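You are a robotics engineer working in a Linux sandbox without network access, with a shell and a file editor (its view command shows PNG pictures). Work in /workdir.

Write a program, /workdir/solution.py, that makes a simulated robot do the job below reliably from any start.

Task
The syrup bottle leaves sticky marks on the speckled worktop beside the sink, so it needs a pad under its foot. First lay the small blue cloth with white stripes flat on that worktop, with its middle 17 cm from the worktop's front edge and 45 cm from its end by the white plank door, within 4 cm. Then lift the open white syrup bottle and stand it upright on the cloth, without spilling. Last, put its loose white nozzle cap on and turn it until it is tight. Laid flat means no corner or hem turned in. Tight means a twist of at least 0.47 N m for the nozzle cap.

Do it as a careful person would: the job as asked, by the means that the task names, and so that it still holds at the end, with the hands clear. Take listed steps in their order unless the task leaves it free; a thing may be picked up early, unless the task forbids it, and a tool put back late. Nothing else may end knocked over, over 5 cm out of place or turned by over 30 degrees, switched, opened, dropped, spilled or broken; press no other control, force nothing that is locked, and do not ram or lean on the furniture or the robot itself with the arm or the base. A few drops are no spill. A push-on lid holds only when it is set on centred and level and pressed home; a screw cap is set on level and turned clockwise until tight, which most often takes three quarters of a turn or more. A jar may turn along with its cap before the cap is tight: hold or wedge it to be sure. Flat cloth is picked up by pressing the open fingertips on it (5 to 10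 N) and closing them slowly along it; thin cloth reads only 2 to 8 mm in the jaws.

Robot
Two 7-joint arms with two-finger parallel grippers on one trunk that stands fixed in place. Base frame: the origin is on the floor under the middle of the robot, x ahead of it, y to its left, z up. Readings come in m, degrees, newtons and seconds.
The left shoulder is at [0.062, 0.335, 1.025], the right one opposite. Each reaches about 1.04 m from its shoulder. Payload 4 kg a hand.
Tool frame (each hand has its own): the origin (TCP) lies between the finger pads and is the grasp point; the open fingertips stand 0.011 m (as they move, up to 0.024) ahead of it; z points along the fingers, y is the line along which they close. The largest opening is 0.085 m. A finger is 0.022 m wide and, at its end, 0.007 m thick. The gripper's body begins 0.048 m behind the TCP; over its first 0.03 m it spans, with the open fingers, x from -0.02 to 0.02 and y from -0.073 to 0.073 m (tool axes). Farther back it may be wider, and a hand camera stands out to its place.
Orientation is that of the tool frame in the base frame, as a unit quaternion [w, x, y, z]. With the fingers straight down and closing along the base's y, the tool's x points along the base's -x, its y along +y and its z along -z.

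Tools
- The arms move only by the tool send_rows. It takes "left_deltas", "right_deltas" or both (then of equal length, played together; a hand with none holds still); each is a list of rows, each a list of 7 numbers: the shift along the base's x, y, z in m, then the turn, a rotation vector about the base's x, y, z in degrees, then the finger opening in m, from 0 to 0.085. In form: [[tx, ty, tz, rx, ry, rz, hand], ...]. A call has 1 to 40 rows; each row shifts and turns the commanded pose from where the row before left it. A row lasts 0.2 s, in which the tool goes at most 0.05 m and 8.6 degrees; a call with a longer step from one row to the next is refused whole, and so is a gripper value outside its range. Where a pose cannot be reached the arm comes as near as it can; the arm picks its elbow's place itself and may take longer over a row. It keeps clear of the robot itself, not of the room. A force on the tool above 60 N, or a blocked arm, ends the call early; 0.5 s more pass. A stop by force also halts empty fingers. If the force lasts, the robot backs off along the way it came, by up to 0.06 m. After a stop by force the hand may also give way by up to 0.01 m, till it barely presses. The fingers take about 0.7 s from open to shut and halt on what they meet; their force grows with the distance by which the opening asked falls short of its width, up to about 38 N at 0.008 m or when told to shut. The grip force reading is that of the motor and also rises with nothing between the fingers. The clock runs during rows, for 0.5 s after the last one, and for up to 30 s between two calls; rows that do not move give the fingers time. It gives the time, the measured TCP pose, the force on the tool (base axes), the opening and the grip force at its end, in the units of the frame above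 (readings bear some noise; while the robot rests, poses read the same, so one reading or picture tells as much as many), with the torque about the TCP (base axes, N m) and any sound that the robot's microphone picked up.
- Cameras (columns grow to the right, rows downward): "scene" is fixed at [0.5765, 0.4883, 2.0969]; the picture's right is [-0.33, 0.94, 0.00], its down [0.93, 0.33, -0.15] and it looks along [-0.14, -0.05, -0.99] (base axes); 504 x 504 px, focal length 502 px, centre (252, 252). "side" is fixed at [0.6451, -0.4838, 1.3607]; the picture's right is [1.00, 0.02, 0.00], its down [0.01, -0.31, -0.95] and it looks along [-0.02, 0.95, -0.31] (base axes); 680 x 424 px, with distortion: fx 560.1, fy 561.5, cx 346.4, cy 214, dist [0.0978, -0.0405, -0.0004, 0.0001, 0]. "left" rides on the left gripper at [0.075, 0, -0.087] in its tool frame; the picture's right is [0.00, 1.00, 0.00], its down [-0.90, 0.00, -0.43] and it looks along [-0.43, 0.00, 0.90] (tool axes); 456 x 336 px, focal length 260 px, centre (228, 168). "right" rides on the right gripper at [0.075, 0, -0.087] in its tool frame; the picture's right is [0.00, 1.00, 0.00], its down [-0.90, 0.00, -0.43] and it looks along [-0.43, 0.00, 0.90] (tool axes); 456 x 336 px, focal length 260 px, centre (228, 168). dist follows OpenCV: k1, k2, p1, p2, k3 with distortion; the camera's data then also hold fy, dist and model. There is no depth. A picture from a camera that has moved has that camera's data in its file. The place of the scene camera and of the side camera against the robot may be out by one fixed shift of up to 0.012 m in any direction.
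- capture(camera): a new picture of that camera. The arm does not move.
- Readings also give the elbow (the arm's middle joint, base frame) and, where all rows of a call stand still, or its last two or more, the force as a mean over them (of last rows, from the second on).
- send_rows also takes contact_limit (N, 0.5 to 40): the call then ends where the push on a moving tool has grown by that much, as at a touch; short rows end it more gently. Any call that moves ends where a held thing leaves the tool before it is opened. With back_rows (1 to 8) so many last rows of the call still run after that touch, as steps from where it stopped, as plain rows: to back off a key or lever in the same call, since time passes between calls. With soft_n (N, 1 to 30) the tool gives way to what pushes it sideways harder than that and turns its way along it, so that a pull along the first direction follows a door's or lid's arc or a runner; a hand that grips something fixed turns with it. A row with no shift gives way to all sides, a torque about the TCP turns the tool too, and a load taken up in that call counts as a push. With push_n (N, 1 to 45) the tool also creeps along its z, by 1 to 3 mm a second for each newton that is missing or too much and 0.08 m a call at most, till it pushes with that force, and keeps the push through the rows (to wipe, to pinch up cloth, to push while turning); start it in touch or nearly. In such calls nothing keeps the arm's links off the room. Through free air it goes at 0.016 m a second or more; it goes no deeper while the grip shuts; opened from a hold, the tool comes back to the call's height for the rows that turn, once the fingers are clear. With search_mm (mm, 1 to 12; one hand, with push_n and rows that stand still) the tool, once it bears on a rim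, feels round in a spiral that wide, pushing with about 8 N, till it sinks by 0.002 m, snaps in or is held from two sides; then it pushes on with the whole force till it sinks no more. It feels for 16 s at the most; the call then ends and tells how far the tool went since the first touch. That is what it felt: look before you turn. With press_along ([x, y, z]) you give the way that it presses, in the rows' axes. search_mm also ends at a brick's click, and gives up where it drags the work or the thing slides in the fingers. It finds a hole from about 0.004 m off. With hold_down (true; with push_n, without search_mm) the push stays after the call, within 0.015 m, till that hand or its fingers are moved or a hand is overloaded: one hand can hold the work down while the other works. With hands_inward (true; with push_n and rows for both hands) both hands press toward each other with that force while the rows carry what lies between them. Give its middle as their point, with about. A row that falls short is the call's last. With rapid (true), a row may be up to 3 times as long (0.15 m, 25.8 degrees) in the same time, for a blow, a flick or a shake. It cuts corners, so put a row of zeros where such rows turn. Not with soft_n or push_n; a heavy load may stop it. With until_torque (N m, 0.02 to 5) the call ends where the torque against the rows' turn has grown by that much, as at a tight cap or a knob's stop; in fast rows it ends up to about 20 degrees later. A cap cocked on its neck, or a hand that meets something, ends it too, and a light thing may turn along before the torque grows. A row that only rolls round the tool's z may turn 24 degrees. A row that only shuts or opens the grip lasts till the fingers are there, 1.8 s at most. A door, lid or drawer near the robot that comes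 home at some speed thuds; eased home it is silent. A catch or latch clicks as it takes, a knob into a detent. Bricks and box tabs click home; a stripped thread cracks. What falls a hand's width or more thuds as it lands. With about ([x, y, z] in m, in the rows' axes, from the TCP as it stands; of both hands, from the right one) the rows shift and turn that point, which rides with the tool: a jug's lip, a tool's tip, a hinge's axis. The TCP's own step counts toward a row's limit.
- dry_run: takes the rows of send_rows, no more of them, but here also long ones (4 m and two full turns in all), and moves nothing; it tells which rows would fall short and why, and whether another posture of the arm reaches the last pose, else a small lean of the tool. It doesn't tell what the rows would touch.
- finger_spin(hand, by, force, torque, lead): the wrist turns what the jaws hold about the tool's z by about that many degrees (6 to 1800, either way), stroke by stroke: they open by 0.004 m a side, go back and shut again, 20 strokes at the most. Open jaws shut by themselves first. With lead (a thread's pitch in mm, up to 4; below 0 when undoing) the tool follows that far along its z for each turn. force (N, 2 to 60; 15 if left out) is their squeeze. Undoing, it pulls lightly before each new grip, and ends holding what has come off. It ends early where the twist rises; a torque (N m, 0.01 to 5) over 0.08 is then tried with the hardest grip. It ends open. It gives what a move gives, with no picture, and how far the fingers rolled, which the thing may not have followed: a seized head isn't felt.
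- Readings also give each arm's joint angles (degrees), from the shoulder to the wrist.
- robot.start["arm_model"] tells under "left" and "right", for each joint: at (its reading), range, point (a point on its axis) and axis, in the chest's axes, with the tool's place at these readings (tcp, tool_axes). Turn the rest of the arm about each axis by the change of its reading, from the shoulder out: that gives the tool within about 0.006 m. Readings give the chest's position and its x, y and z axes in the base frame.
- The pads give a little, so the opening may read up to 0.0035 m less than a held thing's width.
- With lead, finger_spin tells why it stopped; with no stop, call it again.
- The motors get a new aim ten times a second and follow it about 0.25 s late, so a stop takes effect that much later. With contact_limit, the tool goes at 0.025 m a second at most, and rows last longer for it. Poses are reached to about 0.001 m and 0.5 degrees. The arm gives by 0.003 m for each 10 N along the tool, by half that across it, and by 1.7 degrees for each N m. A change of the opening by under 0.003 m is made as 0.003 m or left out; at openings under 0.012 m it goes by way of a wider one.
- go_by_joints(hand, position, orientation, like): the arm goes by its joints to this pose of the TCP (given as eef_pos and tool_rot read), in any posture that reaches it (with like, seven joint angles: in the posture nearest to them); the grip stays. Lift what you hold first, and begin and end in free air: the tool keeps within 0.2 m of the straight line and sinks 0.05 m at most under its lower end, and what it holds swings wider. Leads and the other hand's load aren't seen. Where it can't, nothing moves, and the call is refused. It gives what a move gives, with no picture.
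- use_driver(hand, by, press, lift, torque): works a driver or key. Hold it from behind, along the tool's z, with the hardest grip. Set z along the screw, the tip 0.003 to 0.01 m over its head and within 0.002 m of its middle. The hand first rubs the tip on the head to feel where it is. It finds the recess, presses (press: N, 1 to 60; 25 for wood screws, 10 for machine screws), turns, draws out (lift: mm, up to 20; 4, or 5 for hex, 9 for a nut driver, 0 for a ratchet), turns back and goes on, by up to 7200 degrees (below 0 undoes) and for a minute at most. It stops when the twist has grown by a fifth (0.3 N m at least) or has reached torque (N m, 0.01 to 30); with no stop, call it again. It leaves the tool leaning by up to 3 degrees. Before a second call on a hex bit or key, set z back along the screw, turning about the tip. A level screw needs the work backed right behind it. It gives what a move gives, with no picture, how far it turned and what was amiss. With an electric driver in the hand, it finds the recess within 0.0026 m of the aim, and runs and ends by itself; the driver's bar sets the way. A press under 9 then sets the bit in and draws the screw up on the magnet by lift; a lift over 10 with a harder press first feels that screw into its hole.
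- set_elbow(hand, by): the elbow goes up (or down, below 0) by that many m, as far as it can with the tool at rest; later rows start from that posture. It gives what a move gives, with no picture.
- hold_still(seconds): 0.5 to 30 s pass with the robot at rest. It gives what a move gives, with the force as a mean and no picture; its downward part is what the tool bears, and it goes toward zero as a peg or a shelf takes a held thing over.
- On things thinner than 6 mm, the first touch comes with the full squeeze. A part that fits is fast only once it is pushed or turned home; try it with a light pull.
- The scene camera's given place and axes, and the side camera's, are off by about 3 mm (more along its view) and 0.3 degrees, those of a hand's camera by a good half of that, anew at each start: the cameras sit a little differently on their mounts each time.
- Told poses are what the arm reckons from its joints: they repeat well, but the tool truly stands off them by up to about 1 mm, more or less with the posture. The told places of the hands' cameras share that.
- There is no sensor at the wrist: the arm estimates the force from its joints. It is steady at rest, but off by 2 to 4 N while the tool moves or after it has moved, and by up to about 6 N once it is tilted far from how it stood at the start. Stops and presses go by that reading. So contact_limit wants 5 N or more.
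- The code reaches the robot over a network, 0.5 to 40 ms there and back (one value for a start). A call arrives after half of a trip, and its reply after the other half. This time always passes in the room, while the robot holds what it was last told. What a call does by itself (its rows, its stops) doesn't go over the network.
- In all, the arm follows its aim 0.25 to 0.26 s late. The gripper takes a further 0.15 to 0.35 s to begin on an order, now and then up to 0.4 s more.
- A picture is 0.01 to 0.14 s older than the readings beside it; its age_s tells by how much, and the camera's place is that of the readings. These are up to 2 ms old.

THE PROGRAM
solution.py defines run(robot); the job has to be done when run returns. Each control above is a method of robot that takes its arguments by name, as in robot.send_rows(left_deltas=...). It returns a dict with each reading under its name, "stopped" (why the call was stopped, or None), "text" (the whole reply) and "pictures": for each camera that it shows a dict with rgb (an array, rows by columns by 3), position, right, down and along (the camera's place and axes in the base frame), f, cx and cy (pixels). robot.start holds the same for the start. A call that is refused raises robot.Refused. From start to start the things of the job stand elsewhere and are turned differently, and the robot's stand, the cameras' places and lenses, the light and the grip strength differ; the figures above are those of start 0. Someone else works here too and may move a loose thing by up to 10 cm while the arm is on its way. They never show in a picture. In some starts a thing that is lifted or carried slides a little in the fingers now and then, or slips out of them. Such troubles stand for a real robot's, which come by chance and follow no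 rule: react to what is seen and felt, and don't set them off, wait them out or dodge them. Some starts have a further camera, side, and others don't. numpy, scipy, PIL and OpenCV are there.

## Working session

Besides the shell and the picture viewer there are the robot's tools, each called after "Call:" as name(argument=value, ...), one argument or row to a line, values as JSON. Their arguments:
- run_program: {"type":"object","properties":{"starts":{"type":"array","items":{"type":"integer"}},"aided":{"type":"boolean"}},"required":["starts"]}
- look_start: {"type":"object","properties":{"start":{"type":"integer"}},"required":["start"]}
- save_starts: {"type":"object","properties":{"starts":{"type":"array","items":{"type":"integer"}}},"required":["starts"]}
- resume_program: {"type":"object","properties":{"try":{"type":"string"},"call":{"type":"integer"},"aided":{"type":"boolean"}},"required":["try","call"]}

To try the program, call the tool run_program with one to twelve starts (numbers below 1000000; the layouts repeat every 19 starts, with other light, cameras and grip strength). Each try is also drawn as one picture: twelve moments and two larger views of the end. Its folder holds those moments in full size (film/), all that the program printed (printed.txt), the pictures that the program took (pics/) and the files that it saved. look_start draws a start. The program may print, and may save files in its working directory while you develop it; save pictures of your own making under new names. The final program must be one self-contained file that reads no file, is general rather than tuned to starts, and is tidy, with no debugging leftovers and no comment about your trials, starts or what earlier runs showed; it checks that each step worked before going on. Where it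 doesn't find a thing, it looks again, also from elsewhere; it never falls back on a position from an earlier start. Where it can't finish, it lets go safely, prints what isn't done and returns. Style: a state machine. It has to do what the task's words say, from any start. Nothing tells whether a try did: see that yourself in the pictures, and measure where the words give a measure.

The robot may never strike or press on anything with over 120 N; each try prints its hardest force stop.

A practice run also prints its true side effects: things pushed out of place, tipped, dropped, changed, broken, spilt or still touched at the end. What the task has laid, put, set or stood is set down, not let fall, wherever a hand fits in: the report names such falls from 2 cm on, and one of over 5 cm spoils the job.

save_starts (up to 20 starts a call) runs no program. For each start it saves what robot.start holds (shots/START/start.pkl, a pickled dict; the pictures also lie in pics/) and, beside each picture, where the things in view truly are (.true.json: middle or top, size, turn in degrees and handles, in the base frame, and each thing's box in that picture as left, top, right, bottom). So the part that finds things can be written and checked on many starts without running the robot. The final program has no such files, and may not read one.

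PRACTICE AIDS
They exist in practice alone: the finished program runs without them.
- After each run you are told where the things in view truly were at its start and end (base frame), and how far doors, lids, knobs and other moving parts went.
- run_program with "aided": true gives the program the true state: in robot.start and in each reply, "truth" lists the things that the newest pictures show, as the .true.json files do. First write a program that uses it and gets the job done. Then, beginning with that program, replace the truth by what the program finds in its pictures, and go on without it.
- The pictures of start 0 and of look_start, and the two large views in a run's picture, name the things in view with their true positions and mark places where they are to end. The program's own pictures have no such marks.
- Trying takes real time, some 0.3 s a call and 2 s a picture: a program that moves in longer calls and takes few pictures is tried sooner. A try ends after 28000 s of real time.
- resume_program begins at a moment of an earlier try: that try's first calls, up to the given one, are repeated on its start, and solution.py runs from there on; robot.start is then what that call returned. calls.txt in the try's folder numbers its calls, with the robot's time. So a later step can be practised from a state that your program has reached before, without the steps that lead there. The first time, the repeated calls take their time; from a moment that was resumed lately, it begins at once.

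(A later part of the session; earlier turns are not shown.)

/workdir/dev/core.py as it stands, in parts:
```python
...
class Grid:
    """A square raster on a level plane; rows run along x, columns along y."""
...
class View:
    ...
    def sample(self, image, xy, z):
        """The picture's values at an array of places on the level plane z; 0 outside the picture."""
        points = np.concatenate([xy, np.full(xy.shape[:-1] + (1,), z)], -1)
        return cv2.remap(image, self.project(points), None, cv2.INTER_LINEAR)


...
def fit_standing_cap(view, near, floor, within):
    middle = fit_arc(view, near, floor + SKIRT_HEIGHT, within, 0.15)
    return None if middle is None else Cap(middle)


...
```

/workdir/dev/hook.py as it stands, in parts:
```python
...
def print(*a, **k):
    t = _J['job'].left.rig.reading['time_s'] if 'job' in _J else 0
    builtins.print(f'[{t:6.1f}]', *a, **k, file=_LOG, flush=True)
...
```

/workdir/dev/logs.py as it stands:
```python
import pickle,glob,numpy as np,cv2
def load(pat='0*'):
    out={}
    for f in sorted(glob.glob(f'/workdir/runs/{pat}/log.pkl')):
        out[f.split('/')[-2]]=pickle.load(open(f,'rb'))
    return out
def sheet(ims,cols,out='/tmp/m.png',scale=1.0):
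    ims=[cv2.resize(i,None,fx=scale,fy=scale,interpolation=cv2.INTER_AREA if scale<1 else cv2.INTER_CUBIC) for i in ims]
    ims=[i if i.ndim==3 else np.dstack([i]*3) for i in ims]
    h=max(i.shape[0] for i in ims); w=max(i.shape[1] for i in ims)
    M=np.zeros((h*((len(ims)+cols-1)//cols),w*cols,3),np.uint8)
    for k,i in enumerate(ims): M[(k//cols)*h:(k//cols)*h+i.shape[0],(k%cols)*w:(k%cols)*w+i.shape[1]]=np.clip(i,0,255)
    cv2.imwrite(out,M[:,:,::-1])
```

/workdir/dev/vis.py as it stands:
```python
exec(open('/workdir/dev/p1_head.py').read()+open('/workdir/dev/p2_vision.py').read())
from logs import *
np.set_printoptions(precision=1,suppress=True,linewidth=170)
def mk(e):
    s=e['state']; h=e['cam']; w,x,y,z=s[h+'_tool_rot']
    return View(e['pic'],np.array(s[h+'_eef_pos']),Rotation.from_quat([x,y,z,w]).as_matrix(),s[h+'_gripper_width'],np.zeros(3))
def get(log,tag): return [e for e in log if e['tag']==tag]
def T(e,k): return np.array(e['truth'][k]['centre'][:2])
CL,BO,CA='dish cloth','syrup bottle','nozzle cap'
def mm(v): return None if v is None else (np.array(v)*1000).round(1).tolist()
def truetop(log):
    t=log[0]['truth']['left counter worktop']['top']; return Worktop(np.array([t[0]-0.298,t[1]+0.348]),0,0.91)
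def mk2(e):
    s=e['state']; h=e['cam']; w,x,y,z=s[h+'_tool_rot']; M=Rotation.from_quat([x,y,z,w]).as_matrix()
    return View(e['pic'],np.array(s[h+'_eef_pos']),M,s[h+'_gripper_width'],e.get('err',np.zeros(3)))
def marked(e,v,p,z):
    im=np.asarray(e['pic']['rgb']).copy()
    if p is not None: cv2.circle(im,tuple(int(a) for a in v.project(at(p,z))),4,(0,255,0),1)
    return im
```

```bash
            if mouth is None or distance(mouth, scene.bottle.middle) > 0.008:
                raise Setback("the bottle is no longer where it was")
            arm.move(position, heading, tilt, step=0.008)
        if not arm.close_on(2 * NECK_RADIUS - 0.0005):
            raise Setback("the fingers did not close on the neck")
        self.load = Load.BOTTLE
        return State.CARRY_BOTTLE

    def carry_bottle(self):
        """Lift the bottle, carry it upright and low, and stand it down."""
        arm, scene = self.left, self.scene
        target = scene.cloth.middle if self.bottle_aside is None else self.bottle_aside
        heading, tilt, _ = arm.angles
        turn, lift = self.bottle_turn(), [0, 0, self.CARRYING_HEIGHT]
        self.bottle_stood = False
        arm.move(arm.position + lift, step=0.01, gently=True)
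        arm.move(self.neck_grip(target, heading + turn, tilt) + lift, heading + turn, tilt, step=0.018, gently=True)
        scene.bottle = Bottle(target, scene.bottle.yaw + turn)
        self.stand_bottle()
        return State.CHECK_BOTTLE if self.bottle_aside is None else State.FIND_THINGS

    def stand_bottle(self):
        arm = self.left
        arm.feel_down(self.neck_grip(arm.position, 0, arm.angles[1])[2] + CLOTH_THICKNESS, 0.008)
        self.load = Load.NOTHING
        arm.let_go()

    def holding_heading(self):
        """The way the bottle's long axis points, away from the right shoulder."""
        outward = self.right.outward(self.scene.bottle.middle)
        return outward + wrapped(self.scene.bottle.yaw - outward, 180)

    def check_bottle(self):
        scene = self.scene
        scene.locate_bottle()
        self.check_cloth()
        if not (self.cloth_laid and self.bottle_stood):
            return State.CHOOSE_STEP
        if abs(self.holding_heading() - self.right.outward(scene.bottle.middle)) > 15:
            return State.GRIP_BOTTLE
        if not self.camera_trued:
            scene.true_camera()
            self.camera_trued = True
        return State.GRIP_CAP

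    # ---- the cap

    def close_on_cap(self, grip, heading, tilt, load):
        arm = self.left
        arm.travel(grip + [0, 0, 0.06], heading, tilt, AJAR)
        for position in (grip + [0, 0, 0.02], grip):
            if not shows_cap(arm.look(), self.scene.cap, self.floor):
                raise Setback("the cap is no longer where it was")
            arm.move(position, heading, tilt, step=0.005, contact_limit=3 * Arm.TOUCH)
        if not arm.close_on(CAP_WIDTH):
            raise Setback("the fingers did not close on the cap")
        self.load = load

    def take_upright_cap(self):
        """Grip the standing cap by its skirt from straight above; tells whether there was room for that."""
        arm, scene = self.left, self.scene
        scene.locate_cap()
        if scene.cap.lying is not None:
            raise Setback("the cap has toppled")
        grip = at(scene.cap.middle, self.floor + self.CAP_HANG)
        headings = (arm.outward(grip) + turn for turn in (0, -30, 30, -60, 60, -90, 90, -120, 120))
        poses = ((grip, heading, arm.tilt_to_reach(grip, heading, 0)) for heading in headings)
        _, heading, tilt = next((pose for pose in poses if scene.has_room(*pose)), (None, None, None))
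        if heading is None:
            return False
        if scene.has_room(*scene.pose_to_look_down(grip, 0.19, heading)):
            view = scene.look_down(grip, 0.19, heading).hide(scene.bottle, self.floor)
            cap = fit_standing_cap(view, scene.cap.middle, self.floor, 0.008)
            if cap is None:
                raise Setback("the cap is no longer where it was")
            scene.cap = cap
        self.close_on_cap(at(scene.cap.middle, grip[2]), heading, tilt, Load.UPRIGHT_CAP)
        return True

    def put_cap_down(self, position, heading, tilt):
        arm = self.left
        arm.travel(position + [0, 0, 0.03], heading, tilt)
        arm.feel_down(position[2], 0.008)
        self.scene.cap, self.load = Cap(position[:2]), Load.NOTHING
        arm.let_go()

    def put_cap_aside(self):
        arm, scene = self.left, self.scene
        poses = ((at(place, self.floor + self.CAP_HANG), arm.outward(place), arm.angles[1])
                 for place in scene.places_for_cap())
        self.put_cap_down(*first((pose for pose in poses if scene.has_room(*pose)), "free place for the cap"))

    def grip_cap(self):
        if not self.take_upright_cap():
            return State.CLEAR_BOTTLE
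        if abs(self.left.angles[1]) > 3:
            self.put_cap_aside()
            return State.FIND_THINGS
        self.seating_tries = 0
        return State.SET_CAP_ON

    def rim_height(self):
        """The TCP's height when the held cap stands on the rim of the neck."""
        return self.floor + CLOTH_THICKNESS + BOTTLE_HEIGHT + self.CAP_HANG

    def set_cap_on(self):
        """Lower the cap level onto the neck, till it is over it or rests on its rim."""
        arm, scene = self.left, self.scene
        heading = arm.outward(scene.bottle.middle) - 20
        scene.cap_may_be_on = True
        scene.locate_bottle(heading)
        self.bottle_stood = scene.bottle_is_on_cloth()
        if not self.bottle_stood:
            raise Setback("the bottle has left the cloth")
        above = at(scene.bottle.middle, self.rim_height() + 0.025)
        arm.travel(above, heading)
        arm.settle(above, heading)
        if not arm.feel_down(self.rim_height(), SEATING_DEPTH + 0.005) or not arm.grips(CAP_WIDTH):
            raise Setback("the cap did not meet the neck")
        # A cap that has slid down in the fingers meets the neck early, never late.
        early = arm.position[2] - self.rim_height()
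        if early > 0.007:
            raise Setback("the cap has slid too far in the fingers")
        self.rim_touch = arm.position[2] if early > -0.003 else None
        return State.SEAT_CAP if self.right_way_back else State.HOLD_BOTTLE

    def hold_bottle(self):
        """Take the bottle by its flat sides with the right hand, coming along its long axis."""
        arm, heading = self.right, self.holding_heading()
        axes = attitude(heading, self.HOLDING_TILT)
        grip = at(self.scene.bottle.middle, self.floor + 0.06) - 0.008 * axes[:, 2]
        before = grip - 0.09 * axes[:, 2]
        clear = before + [0, 0, 0.07]
        # Elbow up and the wrist bent back, with all joints well inside their ranges.
        arm.move_by_joints(clear, axes, [arm.outward(grip), 45, 0, 95, 0, -40, 0])
        self.right_way_back = [before, clear]
        arm.move(before, heading, self.HOLDING_TILT, step=0.02)
        arm.move(grip, heading, self.HOLDING_TILT, step=0.012)
        if not arm.close_on(2 * BOTTLE_HALF_AXES[1] - 0.003):
            raise Setback("the right hand did not close on the bottle")
        return State.SEAT_CAP if self.load is Load.UPRIGHT_CAP else State.TIGHTEN

    def seat_cap(self):
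        """Where the cap rests on the rim, feel round with it till it sinks over the neck."""
        arm = self.left

        def on_rim():
            return self.rim_touch is not None and self.rim_touch - arm.position[2] < 0.7 * SEATING_DEPTH

        if on_rim():
            arm.feel_down(self.rim_touch, SEATING_DEPTH + 0.005)
        if on_rim():
            arm.stay(5, push_n=6, search_mm=5)
        if not arm.grips(CAP_WIDTH):
            raise Setback("the cap has slipped out")
        if on_rim():
            self.seating_tries += 1
            if self.seating_tries > 1:
                raise Setback("the cap does not go over the neck")
            return State.SET_CAP_ON
        self.scene.bottle = self.scene.bottle._replace(middle=arm.position[:2], capped=True)
        return State.TIGHTEN

    def grip_seated_cap(self):
        arm, scene = self.left, self.scene
        scene.expect_cap_on()
        self.load = Load.NOTHING
        arm.set_opening(CAP_WIDTH + 0.012)
        sunk = SEATING_DEPTH + min(self.cap_turn / 360, 1) * THREAD_PITCH_MM / 1000
        arm.travel(at(scene.bottle.middle, self.rim_height() - sunk), arm.outward(scene.bottle.middle) - 20)
        if not arm.close_on(CAP_WIDTH):
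            raise Setback("the fingers did not close on the cap")

    def feel_twist(self):
        """Turn the cap on in small steps; returns the highest twist that both hands felt."""
        arm = self.left
        if not arm.close_on(CAP_WIDTH):
            raise Setback("the fingers lost the cap")
        arm.stay(3)
        at_rest, highest = arm.twist - self.right.twist, 0.0
        for _ in range(12):
            arm.send([[0, 0, 0, 0, 0, -1.5, SHUT]] + 2 * [[0, 0, 0, 0, 0, 0, SHUT]])
            highest = max(highest, (arm.twist - self.right.twist - at_rest) / 2)
            if highest > 1.35 * TIGHT_TWIST:
                break
        return highest

    def tighten(self):
        self.grip_seated_cap()
        self.left.stay(3, push_n=5)
        self.cap_turn += self.left.spin(720, force=20, torque=1.3 * TIGHT_TWIST, lead=THREAD_PITCH_MM)
        twist = self.feel_twist()
        turns_freely = twist < TIGHT_TWIST / 2
        missed_thread = turns_freely and self.cap_turn > 700
        cocked = not turns_freely and self.cap_turn < 150
        if missed_thread or cocked:
            return State.UNDO_CAP
        self.cap_tight = twist > 1.1 * TIGHT_TWIST
        return State.LET_GO if self.cap_tight else State.TIGHTEN

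    # ---- the end

    def free_right_hand(self):
        if self.right_way_back:
            self.right.set_opening(WIDE_OPEN)
        while self.right_way_back:
            self.right.move(self.right_way_back[0], step=0.015)
            self.right_way_back.pop(0)
        if self.right_park and distance(self.right.position, self.right_park[0]) > 0.05:
            self.right.move_by_joints(*self.right_park)

    def let_go(self):
        self.left.let_go()
        self.free_right_hand()
        return State.FINAL_CHECK

    def final_check(self):
        self.scene.locate_bottle()
        if not self.scene.bottle.capped:
            return State.FIND_THINGS
        self.check_cloth()
        return State.DONE

    # ---- putting things right

    def clear_bottle(self):
        self.bottle_aside = first(self.scene.places_for_bottle(), "free place for the bottle")
        return State.GRIP_BOTTLE

    def clear_cap(self):
        if not self.take_upright_cap():
            return State.CLEAR_BOTTLE
        self.put_cap_aside()
        return State.FIND_THINGS

    def skirt_grip(self, xy, heading, tilt):
        """The pose in which the pads, near their tips, hold the skirt of a toppled cap."""
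        skirt = at(xy, self.floor + TOPPLED_SKIRT_HEIGHT + CLOTH_THICKNESS)
        return skirt - 0.009 * attitude(heading, tilt)[:, 2], heading, tilt

    def can_tip_up(self, xy, lying):
        pose = self.skirt_grip(xy, lying, self.TIPPING_TILTS[0])
        return abs(wrapped(lying - self.left.outward(xy), 360)) < 45 and self.scene.has_room(*pose)

    def stand_cap_up(self):
        """Take the toppled cap aslant from its nozzle's side, and tip the hand back till the cap stands."""
        arm, scene = self.left, self.scene
        if not self.can_tip_up(*scene.cap):
            return State.TURN_TOPPLED_CAP
        before, after = self.TIPPING_TILTS
        poses = (self.skirt_grip(place, arm.outward(place) + turn, after)
                 for place in scene.places_for_cap() for turn in (0, -45, -90))
        standing = first((pose for pose in poses if scene.has_room(pose[0] + [0, 0, 0.03], *pose[1:])
                          and scene.has_room(*pose)), "room to stand the cap up")
        self.close_on_cap(*self.skirt_grip(*scene.cap, before), Load.TOPPLED_CAP)
        arm.rise()
        arm.move(arm.position, arm.angles[0], 20)
        self.put_cap_down(*standing)
        return State.FIND_THINGS

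    def turn_toppled_cap(self):
        """Lay the toppled cap down where it can be tipped up, its nozzle towards the shoulder."""
        arm, scene = self.left, self.scene
        middle, lying = scene.cap
        flips = sorted((0, 180), key=lambda flip: abs(wrapped(lying + flip - arm.outward(middle), 360)))
        for flip, tilt in ((flip, tilt) for tilt in (0, 15, 30) for flip in flips):
            if scene.has_room(*self.skirt_grip(middle, lying + flip, tilt)):
                break
        else:
            return State.CLEAR_BOTTLE
        ways = ((place, arm.outward(place) + turn) for place in scene.places_for_cap() for turn in (-30, 30))
        poses = (self.skirt_grip(place, way + flip, tilt) for place, way in ways
                 if all(self.can_tip_up(place + slack * unit(way), way) for slack in (-0.02, 0.02)))
        laid = first((pose for pose in poses if scene.has_room(*pose)), "room to turn the cap")
        self.close_on_cap(*self.skirt_grip(middle, lying + flip, tilt), Load.TOPPLED_CAP)
        self.put_cap_down(*laid)
        return State.FIND_THINGS

    def undo_cap(self):
        """Take off a cap that has not found its thread, so that it can be set on afresh."""
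        arm = self.left
        arm.spin(-min(self.cap_turn, 360) - 90, force=40, lead=-THREAD_PITCH_MM)
        self.cap_turn = 0
        if not arm.grips(CAP_WIDTH):
            self.grip_seated_cap()
        arm.move(arm.position + [0, 0, 2 * SEATING_DEPTH], step=0.004, contact_limit=3 * Arm.TOUCH)
        self.load = Load.UPRIGHT_CAP
        self.scene.bottle = self.scene.bottle._replace(capped=False)
        return State.RECOVER

    def free_hands(self):
        """Stand down what the left hand holds, and take both hands clear."""
        arm = self.left
        if self.load is Load.BOTTLE and arm.opening > NECK_RADIUS:
            self.stand_bottle()
        elif self.load in (Load.UPRIGHT_CAP, Load.TOPPLED_CAP) and arm.opening > CAP_RADIUS:
            arm.rise()
            self.free_right_hand()
            self.put_cap_aside()
        elif arm.opening < WIDE_OPEN - 0.005:
            arm.let_go()
        self.load = Load.NOTHING
        self.free_right_hand()

    def recover(self):
        self.free_hands()
        return State.FIND_THINGS if self.scene.worktop else State.MEASURE_WORKTOP


def run(robot):
    Job(robot).run()
E
cat > hook.py <<'E'


# ======== development hook
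import builtins, pickle, time, traceback
_LOG = open('log.txt', 'w')
_DATA = []
_J = {}
def print(*a, **k):
    t = _J['job'].left.rig.reading['time_s'] if 'job' in _J else 0
    builtins.print(f'[{t:6.1f}]', *a, **k, file=_LOG, flush=True)
np.set_printoptions(precision=4, suppress=True, linewidth=200)
def _truth(rep):
    for x in rep.get('truth') or []:
        if x['name'] in ('dish cloth', 'syrup bottle', 'nozzle cap', 'left counter worktop'):
            _J.setdefault('truth', {})[x['name']] = x
def _look(self):
    rep = self.rig.robot.capture(camera=self.side); _truth(rep)
    pic = rep['pictures'][self.side]
    _DATA.append(dict(tag=_J.get('state'), cam=self.side, pic=pic, truth=dict(_J.get('truth', {})), err=self.mount_error.copy(),
                      state={k: v for k, v in self.rig.reading.items() if k not in ('pictures', 'truth', 'text', 'arm_model')}))
    tr = _J.get('truth')
    if tr: print('   look', len(_DATA) - 1, {k.split()[-1]: (v['centre'], v.get('yaw'), v.get('tilt')) for k, v in tr.items() if 'centre' in v})
    return View(pic, self.position, self.axes, self.opening, self.mount_error)
Arm.look = _look
_call = Rig.call
def _logcall(self, control, **kw):
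    rep = _call(self, control, **kw)
    ex = [k[:110] for k in rep['text'].split('\n') if not k.startswith(('left_', 'right_', 'chest', 'time', 'left joints allow', 'right joints allow')) and 'changed by as much' not in k]
    if ex: print('   !', control, ex)
    return rep
Rig.call = _logcall
_fd = Arm.feel_down
def _feel(self, expected, beyond):
    r = _fd(self, expected, beyond); print('   touch', r, round((self.position[2] - expected) * 1000, 1)); return r
Arm.feel_down = _feel
_ft = Job.feel_twist
def _twist(self):
    t0 = self.left.rig.reading['time_s']; r = _ft(self); print('   twist', round(r, 2), 'in', round(self.left.rig.reading['time_s'] - t0)); return r
Job.feel_twist = _twist
def _short(x):
    return None if x is None else [np.round(v, 4).tolist() if isinstance(v, np.ndarray) else (round(v) if isinstance(v, float) else v) for v in x]
def _wrap(name):
    f = getattr(Job, name)
    def g(self):
        _J['state'] = name; s = self.scene
        print(name.upper(), '| look#', len(_DATA), 'cloth', _short(s.cloth), 'bottle', _short(s.bottle), 'cap', _short(s.cap), 'floor', s.worktop and round(s.floor, 4), 'w', self.left.opening)
        return f(self)
    setattr(Job, name, g)
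for _s in State:
    if _s is not State.DONE: _wrap(_s.name.lower())
def run(robot):
    _truth(robot.start)
    job = _J['job'] = Job(robot)
    try: job.run(); print('goal', job.scene.goal, 'err', job.left.mount_error)
    except Exception: print(traceback.format_exc()); raise
    finally: pickle.dump(_DATA, open('log.pkl', 'wb'))
E
cat > brief.sh <<'E'
#!/bin/bash
for d in /workdir/runs/$1; do echo "== $(basename $d)"; grep -v '   look ' $d/log.txt | sed 's/ | look#.*//; s/\[ *[0-9.]*\] *//; s/the commanded pose.*//; s/stopped in row//; s/the left tool went since the first touch/went/; s/stopped: the twist at the wrist rose to the torque asked for/rose/; s/MEASURE_WORKTOP/MEAS/;s/FIND_THINGS/FIND/;s/FEEL_WORKTOP/FEEL/;s/CHOOSE_STEP/CH/;s/_BOTTLE/_B/;s/touch True/t/;s/! finger_spin//;s/! send_rows//;s/fingers rolled: //;s/strokes: //' | tr -d "'" | cut -c1-${2:-130} | tr '\n' ';'; echo; done
E
chmod +x brief.sh; ./build.sh; python3 -m pyflakes core.py 2>/dev/null; wc -l core.py
```

```text
1389 core.py
```

Call:
run_program(
  starts=[104,108,107],
  aided=true,
)

```text
start 104: the program ran to its end; ended at 394 s after 414 calls; force stops 0; side effects: none; picture: runs/016_start104/film.png
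truly, at the start (base frame, m): dish cloth middle [0.753, 0.397, 0.911], its own corners [[0.691, 0.465, 0.913], [0.688, 0.34, 0.912], [0.813, 0.332, 0.911], [0.815, 0.457, 0.912]], 100% lying open; left counter worktop top [0.688, 0.518, 0.91], turned -90.0 degrees; syrup bottle middle [0.632, 0.525, 0.983], turned 4.0 degrees; nozzle cap middle [0.53, 0.26, 0.94], turned 90.0 degrees
truly, at the end (base frame, m): dish cloth middle [0.545, 0.421, 0.911], its own corners [[0.483, 0.488, 0.913], [0.481, 0.363, 0.912], [0.605, 0.356, 0.911], [0.607, 0.481, 0.912]], 100% lying open; left counter worktop top [0.688, 0.518, 0.91], turned -90.0 degrees; syrup bottle middle [0.546, 0.422, 0.984], turned 57.0 degrees; nozzle cap middle [0.53, 0.26, 0.94], turned 90.0 degrees; sponge middle [0.47, -0.49, 0.926]
truly, parts that move: second light switch rocker turns from -7 (shut) to 7 (open) degrees: 7 at the start, 7 to 7 on the way, 7 at the end

start 108: the program ran to its end; ended at 426 s after 331 calls; force stops 0; side effects: none; picture: runs/016_start108/film.png
truly, at the start (base frame, m): dish cloth middle [0.704, 0.397, 0.911], its own corners [[0.641, 0.465, 0.913], [0.639, 0.34, 0.912], [0.763, 0.331, 0.911], [0.766, 0.457, 0.912]], 100% lying open; left counter worktop top [0.638, 0.518, 0.91], turned -90.0 degrees; syrup bottle middle [0.481, 0.534, 0.983], turned -43.0 degrees; nozzle cap middle [0.48, 0.26, 0.94], turned 90.0 degrees
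truly, at the end (base frame, m): dish cloth middle [0.497, 0.421, 0.911], its own corners [[0.435, 0.489, 0.913], [0.432, 0.364, 0.912], [0.556, 0.355, 0.911], [0.559, 0.481, 0.912]], 100% lying open; left counter worktop top [0.638, 0.518, 0.91], turned -90.0 degrees; syrup bottle middle [0.495, 0.419, 0.984], turned -125.0 degrees; nozzle cap middle [0.495, 0.42, 1.07], turned 94.0 degrees; tap spout middle [0.8, -0.129, 1.182], turned to 0.0 degrees (shut 0.0, open 60.0); sponge middle [0.42, -0.49, 0.926]
truly, parts that move: tap spout turns from 0 (shut) to 60 (open) degrees: 0 at the start, 0 to 0 on the way, 0 at the end; second light switch rocker turns from -7 (shut) to 7 (open) degrees: 7 at the start, 7 to 7 on the way, 7 at the end; light switch rocker turns from -7 (shut) to 7 (open) degrees: 7 at the start, 7 to 7 on the way, 7 at the end

start 107: the program ran to its end; ended at 472 s after 388 calls; force stops 0; side effects: none; picture: runs/016_start107/film.png
truly, at the start (base frame, m): dish cloth middle [0.704, 0.397, 0.911], its own corners [[0.641, 0.465, 0.913], [0.639, 0.34, 0.912], [0.763, 0.331, 0.911], [0.766, 0.457, 0.912]], 100% lying open; left counter worktop top [0.638, 0.518, 0.91], turned -90.0 degrees; syrup bottle middle [0.56, 0.611, 0.983], turned -149.0 degrees; nozzle cap middle [0.48, 0.26, 0.94], turned 90.0 degrees
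truly, at the end (base frame, m): dish cloth middle [0.497, 0.425, 0.911], its own corners [[0.434, 0.493, 0.913], [0.432, 0.367, 0.912], [0.556, 0.359, 0.911], [0.559, 0.485, 0.912]], 100% lying open; left counter worktop top [0.638, 0.518, 0.91], turned -90.0 degrees; syrup bottle middle [0.497, 0.423, 0.984], turned -125.0 degrees; nozzle cap middle [0.497, 0.423, 1.07], turned 96.0 degrees; tap spout middle [0.8, -0.129, 1.182], turned to 0.0 degrees (shut 0.0, open 60.0); sponge middle [0.42, -0.49, 0.926]
truly, parts that move: tap spout turns from 0 (shut) to 60 (open) degrees: 0 at the start, 0 to 0 on the way, 0 at the end
```

```bash
cd /workdir/dev; ./brief.sh '016*'
```

```text
== 016_start104
MEAS;FIND;FEEL;t 20.0;CH;SLIDE_CLOTH;t -0.0;CH;GRIP_B;CARRY_B;t 0.3;CHECK_B;GRIP_CAP;GRIP_CAP: the cap is no longer where it was;RECOVER;FIND;CH;CHECK_B;GRIP_CAP;GRIP_CAP: the cap is no longer where it was;RECOVER;FIND;CH;CHECK_B;GRIP_CAP;GRIP_CAP: the cap is no longer where it was;RECOVER;FIND;CH;CHECK_B;GRIP_CAP;GRIP_CAP: the cap is no longer where it was;RECOVER;FIND;CH;CHECK_B;GRIP_CAP;GRIP_CAP: the cap is no longer where it was;RECOVER;FIND;CH;CHECK_B;GRIP_CAP;GRIP_CAP: the cap is no longer where it was;RECOVER;FIND;CH;CHECK_B;GRIP_CAP;GRIP_CAP: the cap is no longer where it was;RECOVER;FIND;CH;CHECK_B;GRIP_CAP;GRIP_CAP: the cap is no longer where it was;RECOVER;FIND;CH;CHECK_B;GRIP_CAP;GRIP_CAP: the cap is no longer where it was;RECOVER;FIND;CH;CHECK_B;GRIP_CAP;GRIP_CAP: the cap is no longer where it was;RECOVER;FIND;CH;CHECK_B;GRIP_CAP;GRIP_CAP: the cap is no longer where it was;RECOVER;FIND;CH;CHECK_B;GRIP_CAP;GRIP_CAP: the cap is no longer where it was;RECOVER;FIND;CH;CHECK_B;GRIP_CAP;GRIP_CAP: the cap is no longer where it was;RECOVER;FIND;CH;CHECK_B;GRIP_CAP;GRIP_CAP: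 the cap is no longer where it was;RECOVER;FIND;CH;CHECK_B;GRIP_CAP;GRIP_CAP: the cap is no longer where it was;RECOVER;FIND;Giving up: CH keeps coming round;Not done: tightening the cap;goal [0.5468 0.4206] err [0.0008 0.0004 0.    ];
== 016_start107
MEAS;FIND;FEEL;t 20.7;CH;SLIDE_CLOTH;t 0.3;CH;GRIP_B;CARRY_B; [ 5 (left hand): the held thing left the tool; ;CARRY_B: the left hand did not get through:  5 (left hand): the held thing left the tool; ;RECOVER;FIND;CH;GRIP_B;CARRY_B;t -0.2;CHECK_B;GRIP_CAP;GRIP_CAP: the cap is no longer where it was;RECOVER;FIND;CH;CHECK_B;GRIP_CAP;GRIP_CAP: the cap is no longer where it was;RECOVER;FIND;CH;CHECK_B;GRIP_CAP;GRIP_CAP: the cap is no longer where it was;RECOVER;FIND;CH;CHECK_B;GRIP_CAP;GRIP_CAP: the cap is no longer where it was;RECOVER;FIND;CH;CHECK_B;GRIP_CAP;GRIP_CAP: the cap is no longer where it was;RECOVER;FIND;CH;CHECK_B;GRIP_CAP;GRIP_CAP: the cap is no longer where it was;RECOVER;FIND;CH;CHECK_B;GRIP_CAP;GRIP_CAP: the cap is no longer where it was;RECOVER;FIND;CH;CHECK_B;GRIP_CAP;GRIP_CAP: the cap is no longer where it was;RECOVER;FIND;CH;CHECK_B;GRIP_CAP;GRIP_CAP: the cap is no longer where it was;RECOVER;FIND;CH;CHECK_B;GRIP_CAP;GRIP_CAP: the cap is no longer where it was;RECOVER;FIND;CH;CHECK_B;GRIP_CAP;SET_CAP_ON;t -12.7;HOLD_B; [ 5 (right hand): the held thing left the tool; ;SEAT_CAP;TIGHTEN; [332.0, 4, rose];twist 0.67 in 7;LET_GO;FINAL_CHECK;The job is done.;goal [0.4988 0.4228] err [-0.0002 -0.0016  0.    ];
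== 016_start108
MEAS;FIND;FEEL;t 18.9;CH;SLIDE_CLOTH;t 0.2;CH;GRIP_B;CARRY_B;t 5.1;CHECK_B;GRIP_CAP;GRIP_CAP: the cap is no longer where it was;RECOVER;FIND;CH;CHECK_B;GRIP_CAP;GRIP_CAP: the cap is no longer where it was;RECOVER;FIND;CH;CHECK_B;GRIP_CAP;GRIP_CAP: the cap is no longer where it was;RECOVER;FIND;CH;CHECK_B;GRIP_CAP;GRIP_CAP: the cap is no longer where it was;RECOVER;FIND;CH;CHECK_B;GRIP_CAP;GRIP_CAP: the cap is no longer where it was;RECOVER;FIND;CH;CHECK_B;GRIP_CAP;GRIP_CAP: the cap is no longer where it was;RECOVER;FIND;CH;CHECK_B;GRIP_CAP;GRIP_CAP: the cap is no longer where it was;RECOVER;FIND;CH;CHECK_B;GRIP_CAP;SET_CAP_ON;touch False -18.2;SET_CAP_ON: the cap did not meet the neck;RECOVER;t -2.9;FIND;CH;CHECK_B;GRIP_CAP;SET_CAP_ON;t -16.3;HOLD_B;SEAT_CAP;TIGHTEN; [332.0, 4, rose];twist 0.69 in 7;LET_GO;FINAL_CHECK;The job is done.;goal [0.497 0.421] err [-0.0004  0.      0.    ];
```

```bash
cd /workdir/dev; wc -l p*.py; grep -c "^def fit_oval\|^class Grid" core.py; cat > t8.py <<'E'
from vis import *
L=load('016*')
ims=[]
for k,l in L.items():
    g=get(l,'grip_cap')[:4]
    for e in g[1:]:
        v=mk2(e); c=T(e,CA)
        print(k,round(e['state']['left_eef_pos'][2]-0.91,3),round(float(v.sample(v.plastic, Grid(c, 0.01, 0.001).xy, 0.93).mean()),2),fit_standing_cap(v,c,0.91,0.008))
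    for e in g[2:4]:
        v=mk2(e); ims+=[e['pic']['rgb'],v.plastic*255]
sheet(ims,4,scale=0.8)
E
python3 t8.py; sed "s/, None, None//; s/array//g; s/'cloth.*'bottle'/b/" ../runs/016_start108/log.txt | grep -n -B4 -A6 "SET_CAP_ON |" | cut -c1-190
```

```text
   89 p1_head.py
  330 p2_vision.py
  201 p3_arm.py
  254 p4_plan.py
  515 p5_job.py
 1389 total
2
016_start104 0.089 0.78 Cap(middle=array([0.5, 0.3]), lying=None)
016_start104 0.087 0.26 None
016_start104 0.209 0.82 Cap(middle=array([0.5, 0.3]), lying=None)
016_start107 0.089 0.8 Cap(middle=array([0.5, 0.3]), lying=None)
016_start107 0.085 0.4 Cap(middle=array([0.5, 0.3]), lying=None)
016_start107 0.046 0.27 Cap(middle=array([0.5, 0.3]), lying=None)
016_start108 0.088 0.76 Cap(middle=array([0.5, 0.3]), lying=None)
016_start108 0.086 0.37 Cap(middle=array([0.5, 0.3]), lying=None)
016_start108 0.046 0.27 Cap(middle=array([0.5, 0.3]), lying=None)
134-[ 267.7]    look 78 {b: ([0.496, 0.421, 0.984], -117.0, 0), 'cap': ([0.48, 0.26, 0.94], 90.0, 0)}
135-[ 269.2]    look 79 {b: ([0.496, 0.421, 0.984], -117.0, 0), 'cap': ([0.48, 0.26, 0.94], 90.0, 0)}
136-[ 273.6]    look 80 {b: ([0.496, 0.421, 0.984], -117.0, 0), 'cap': ([0.48, 0.26, 0.94], 90.0, 0)}
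137-[ 275.8]    look 81 {b: ([0.496, 0.421, 0.984], -117.0, 0), 'cap': ([0.48, 0.26, 0.94], 90.0, 0)}
138:[ 280.9] SET_CAP_ON | look# 82 cloth [[0.4957, 0.4202], 89, True, True] bottle [[0.4954, 0.4204], 62, False] cap [[0.4792, 0.2603], None] floor 0.9099 w 0.034
139-[ 285.1]    look 82 {b: ([0.496, 0.421, 0.984], -117.0, 0), 'cap': ([0.439, 0.431, 1.136], 93.0, 12)}
140-[ 292.0]    touch False -18.2
141-[ 292.0] SET_CAP_ON: the cap did not meet the neck
142-[ 292.0] RECOVER | look# 83 cloth [[0.4957, 0.4202], 89, True, True] bottle [[0.495, 0.4204], 62, False] cap [[0.4792, 0.2603], None] floor 0.9099 w 0.0337
143-[ 298.9]    touch True -2.9
144-[ 304.0] FIND_THINGS | look# 83 cloth [[0.4957, 0.4202], 89, True, True] bottle [[0.495, 0.4204], 62, False] cap [[0.475, 0.2566], None] floor 0.9099 w 0.0852
--
153-[ 316.9]    look 88 {b: ([0.496, 0.421, 0.984], -117.0, 0), 'cap': ([0.477, 0.256, 0.94], 91.0, 0)}
154-[ 318.6]    look 89 {b: ([0.496, 0.421, 0.984], -117.0, 0), 'cap': ([0.477, 0.256, 0.94], 91.0, 0)}
155-[ 323.3]    look 90 {b: ([0.496, 0.421, 0.984], -117.0, 0), 'cap': ([0.477, 0.256, 0.94], 91.0, 0)}
156-[ 325.5]    look 91 {b: ([0.496, 0.421, 0.984], -117.0, 0), 'cap': ([0.477, 0.256, 0.94], 91.0, 0)}
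157:[ 329.9] SET_CAP_ON | look# 92 cloth [[0.4958, 0.4202], 90, True, True] bottle [[0.4954, 0.4204], 63, False] cap [[0.4765, 0.2567], None] floor 0.9099 w 0.0337
158-[ 334.7]    look 92 {b: ([0.496, 0.421, 0.984], -117.0, 0), 'cap': ([0.442, 0.429, 1.128], 92.0, 12)}
159-[ 341.8]    touch True -16.3
160-[ 341.8] HOLD_BOTTLE | look# 93 cloth [[0.4958, 0.4202], 90, True, True] bottle [[0.4954, 0.4206], 64, False] cap [[0.4765, 0.2567], None] floor 0.9099 w 0.0337
161-[ 358.2] SEAT_CAP | look# 93 cloth [[0.4958, 0.4202], 90, True, True] bottle [[0.4954, 0.4206], 64, False] cap [[0.4765, 0.2567], None] floor 0.9099 w 0.0337
162-[ 358.2] TIGHTEN | look# 93 cloth [[0.4958, 0.4202], 90, True, True] bottle [[0.4948, 0.421], 64, True] cap [[0.4765, 0.2567], None] floor 0.9099 w 0.0337
163-[ 396.4]    ! finger_spin ['fingers rolled: 332.0', 'strokes: 4', 'stopped: the twist at the wrist rose to the torque asked for']
```

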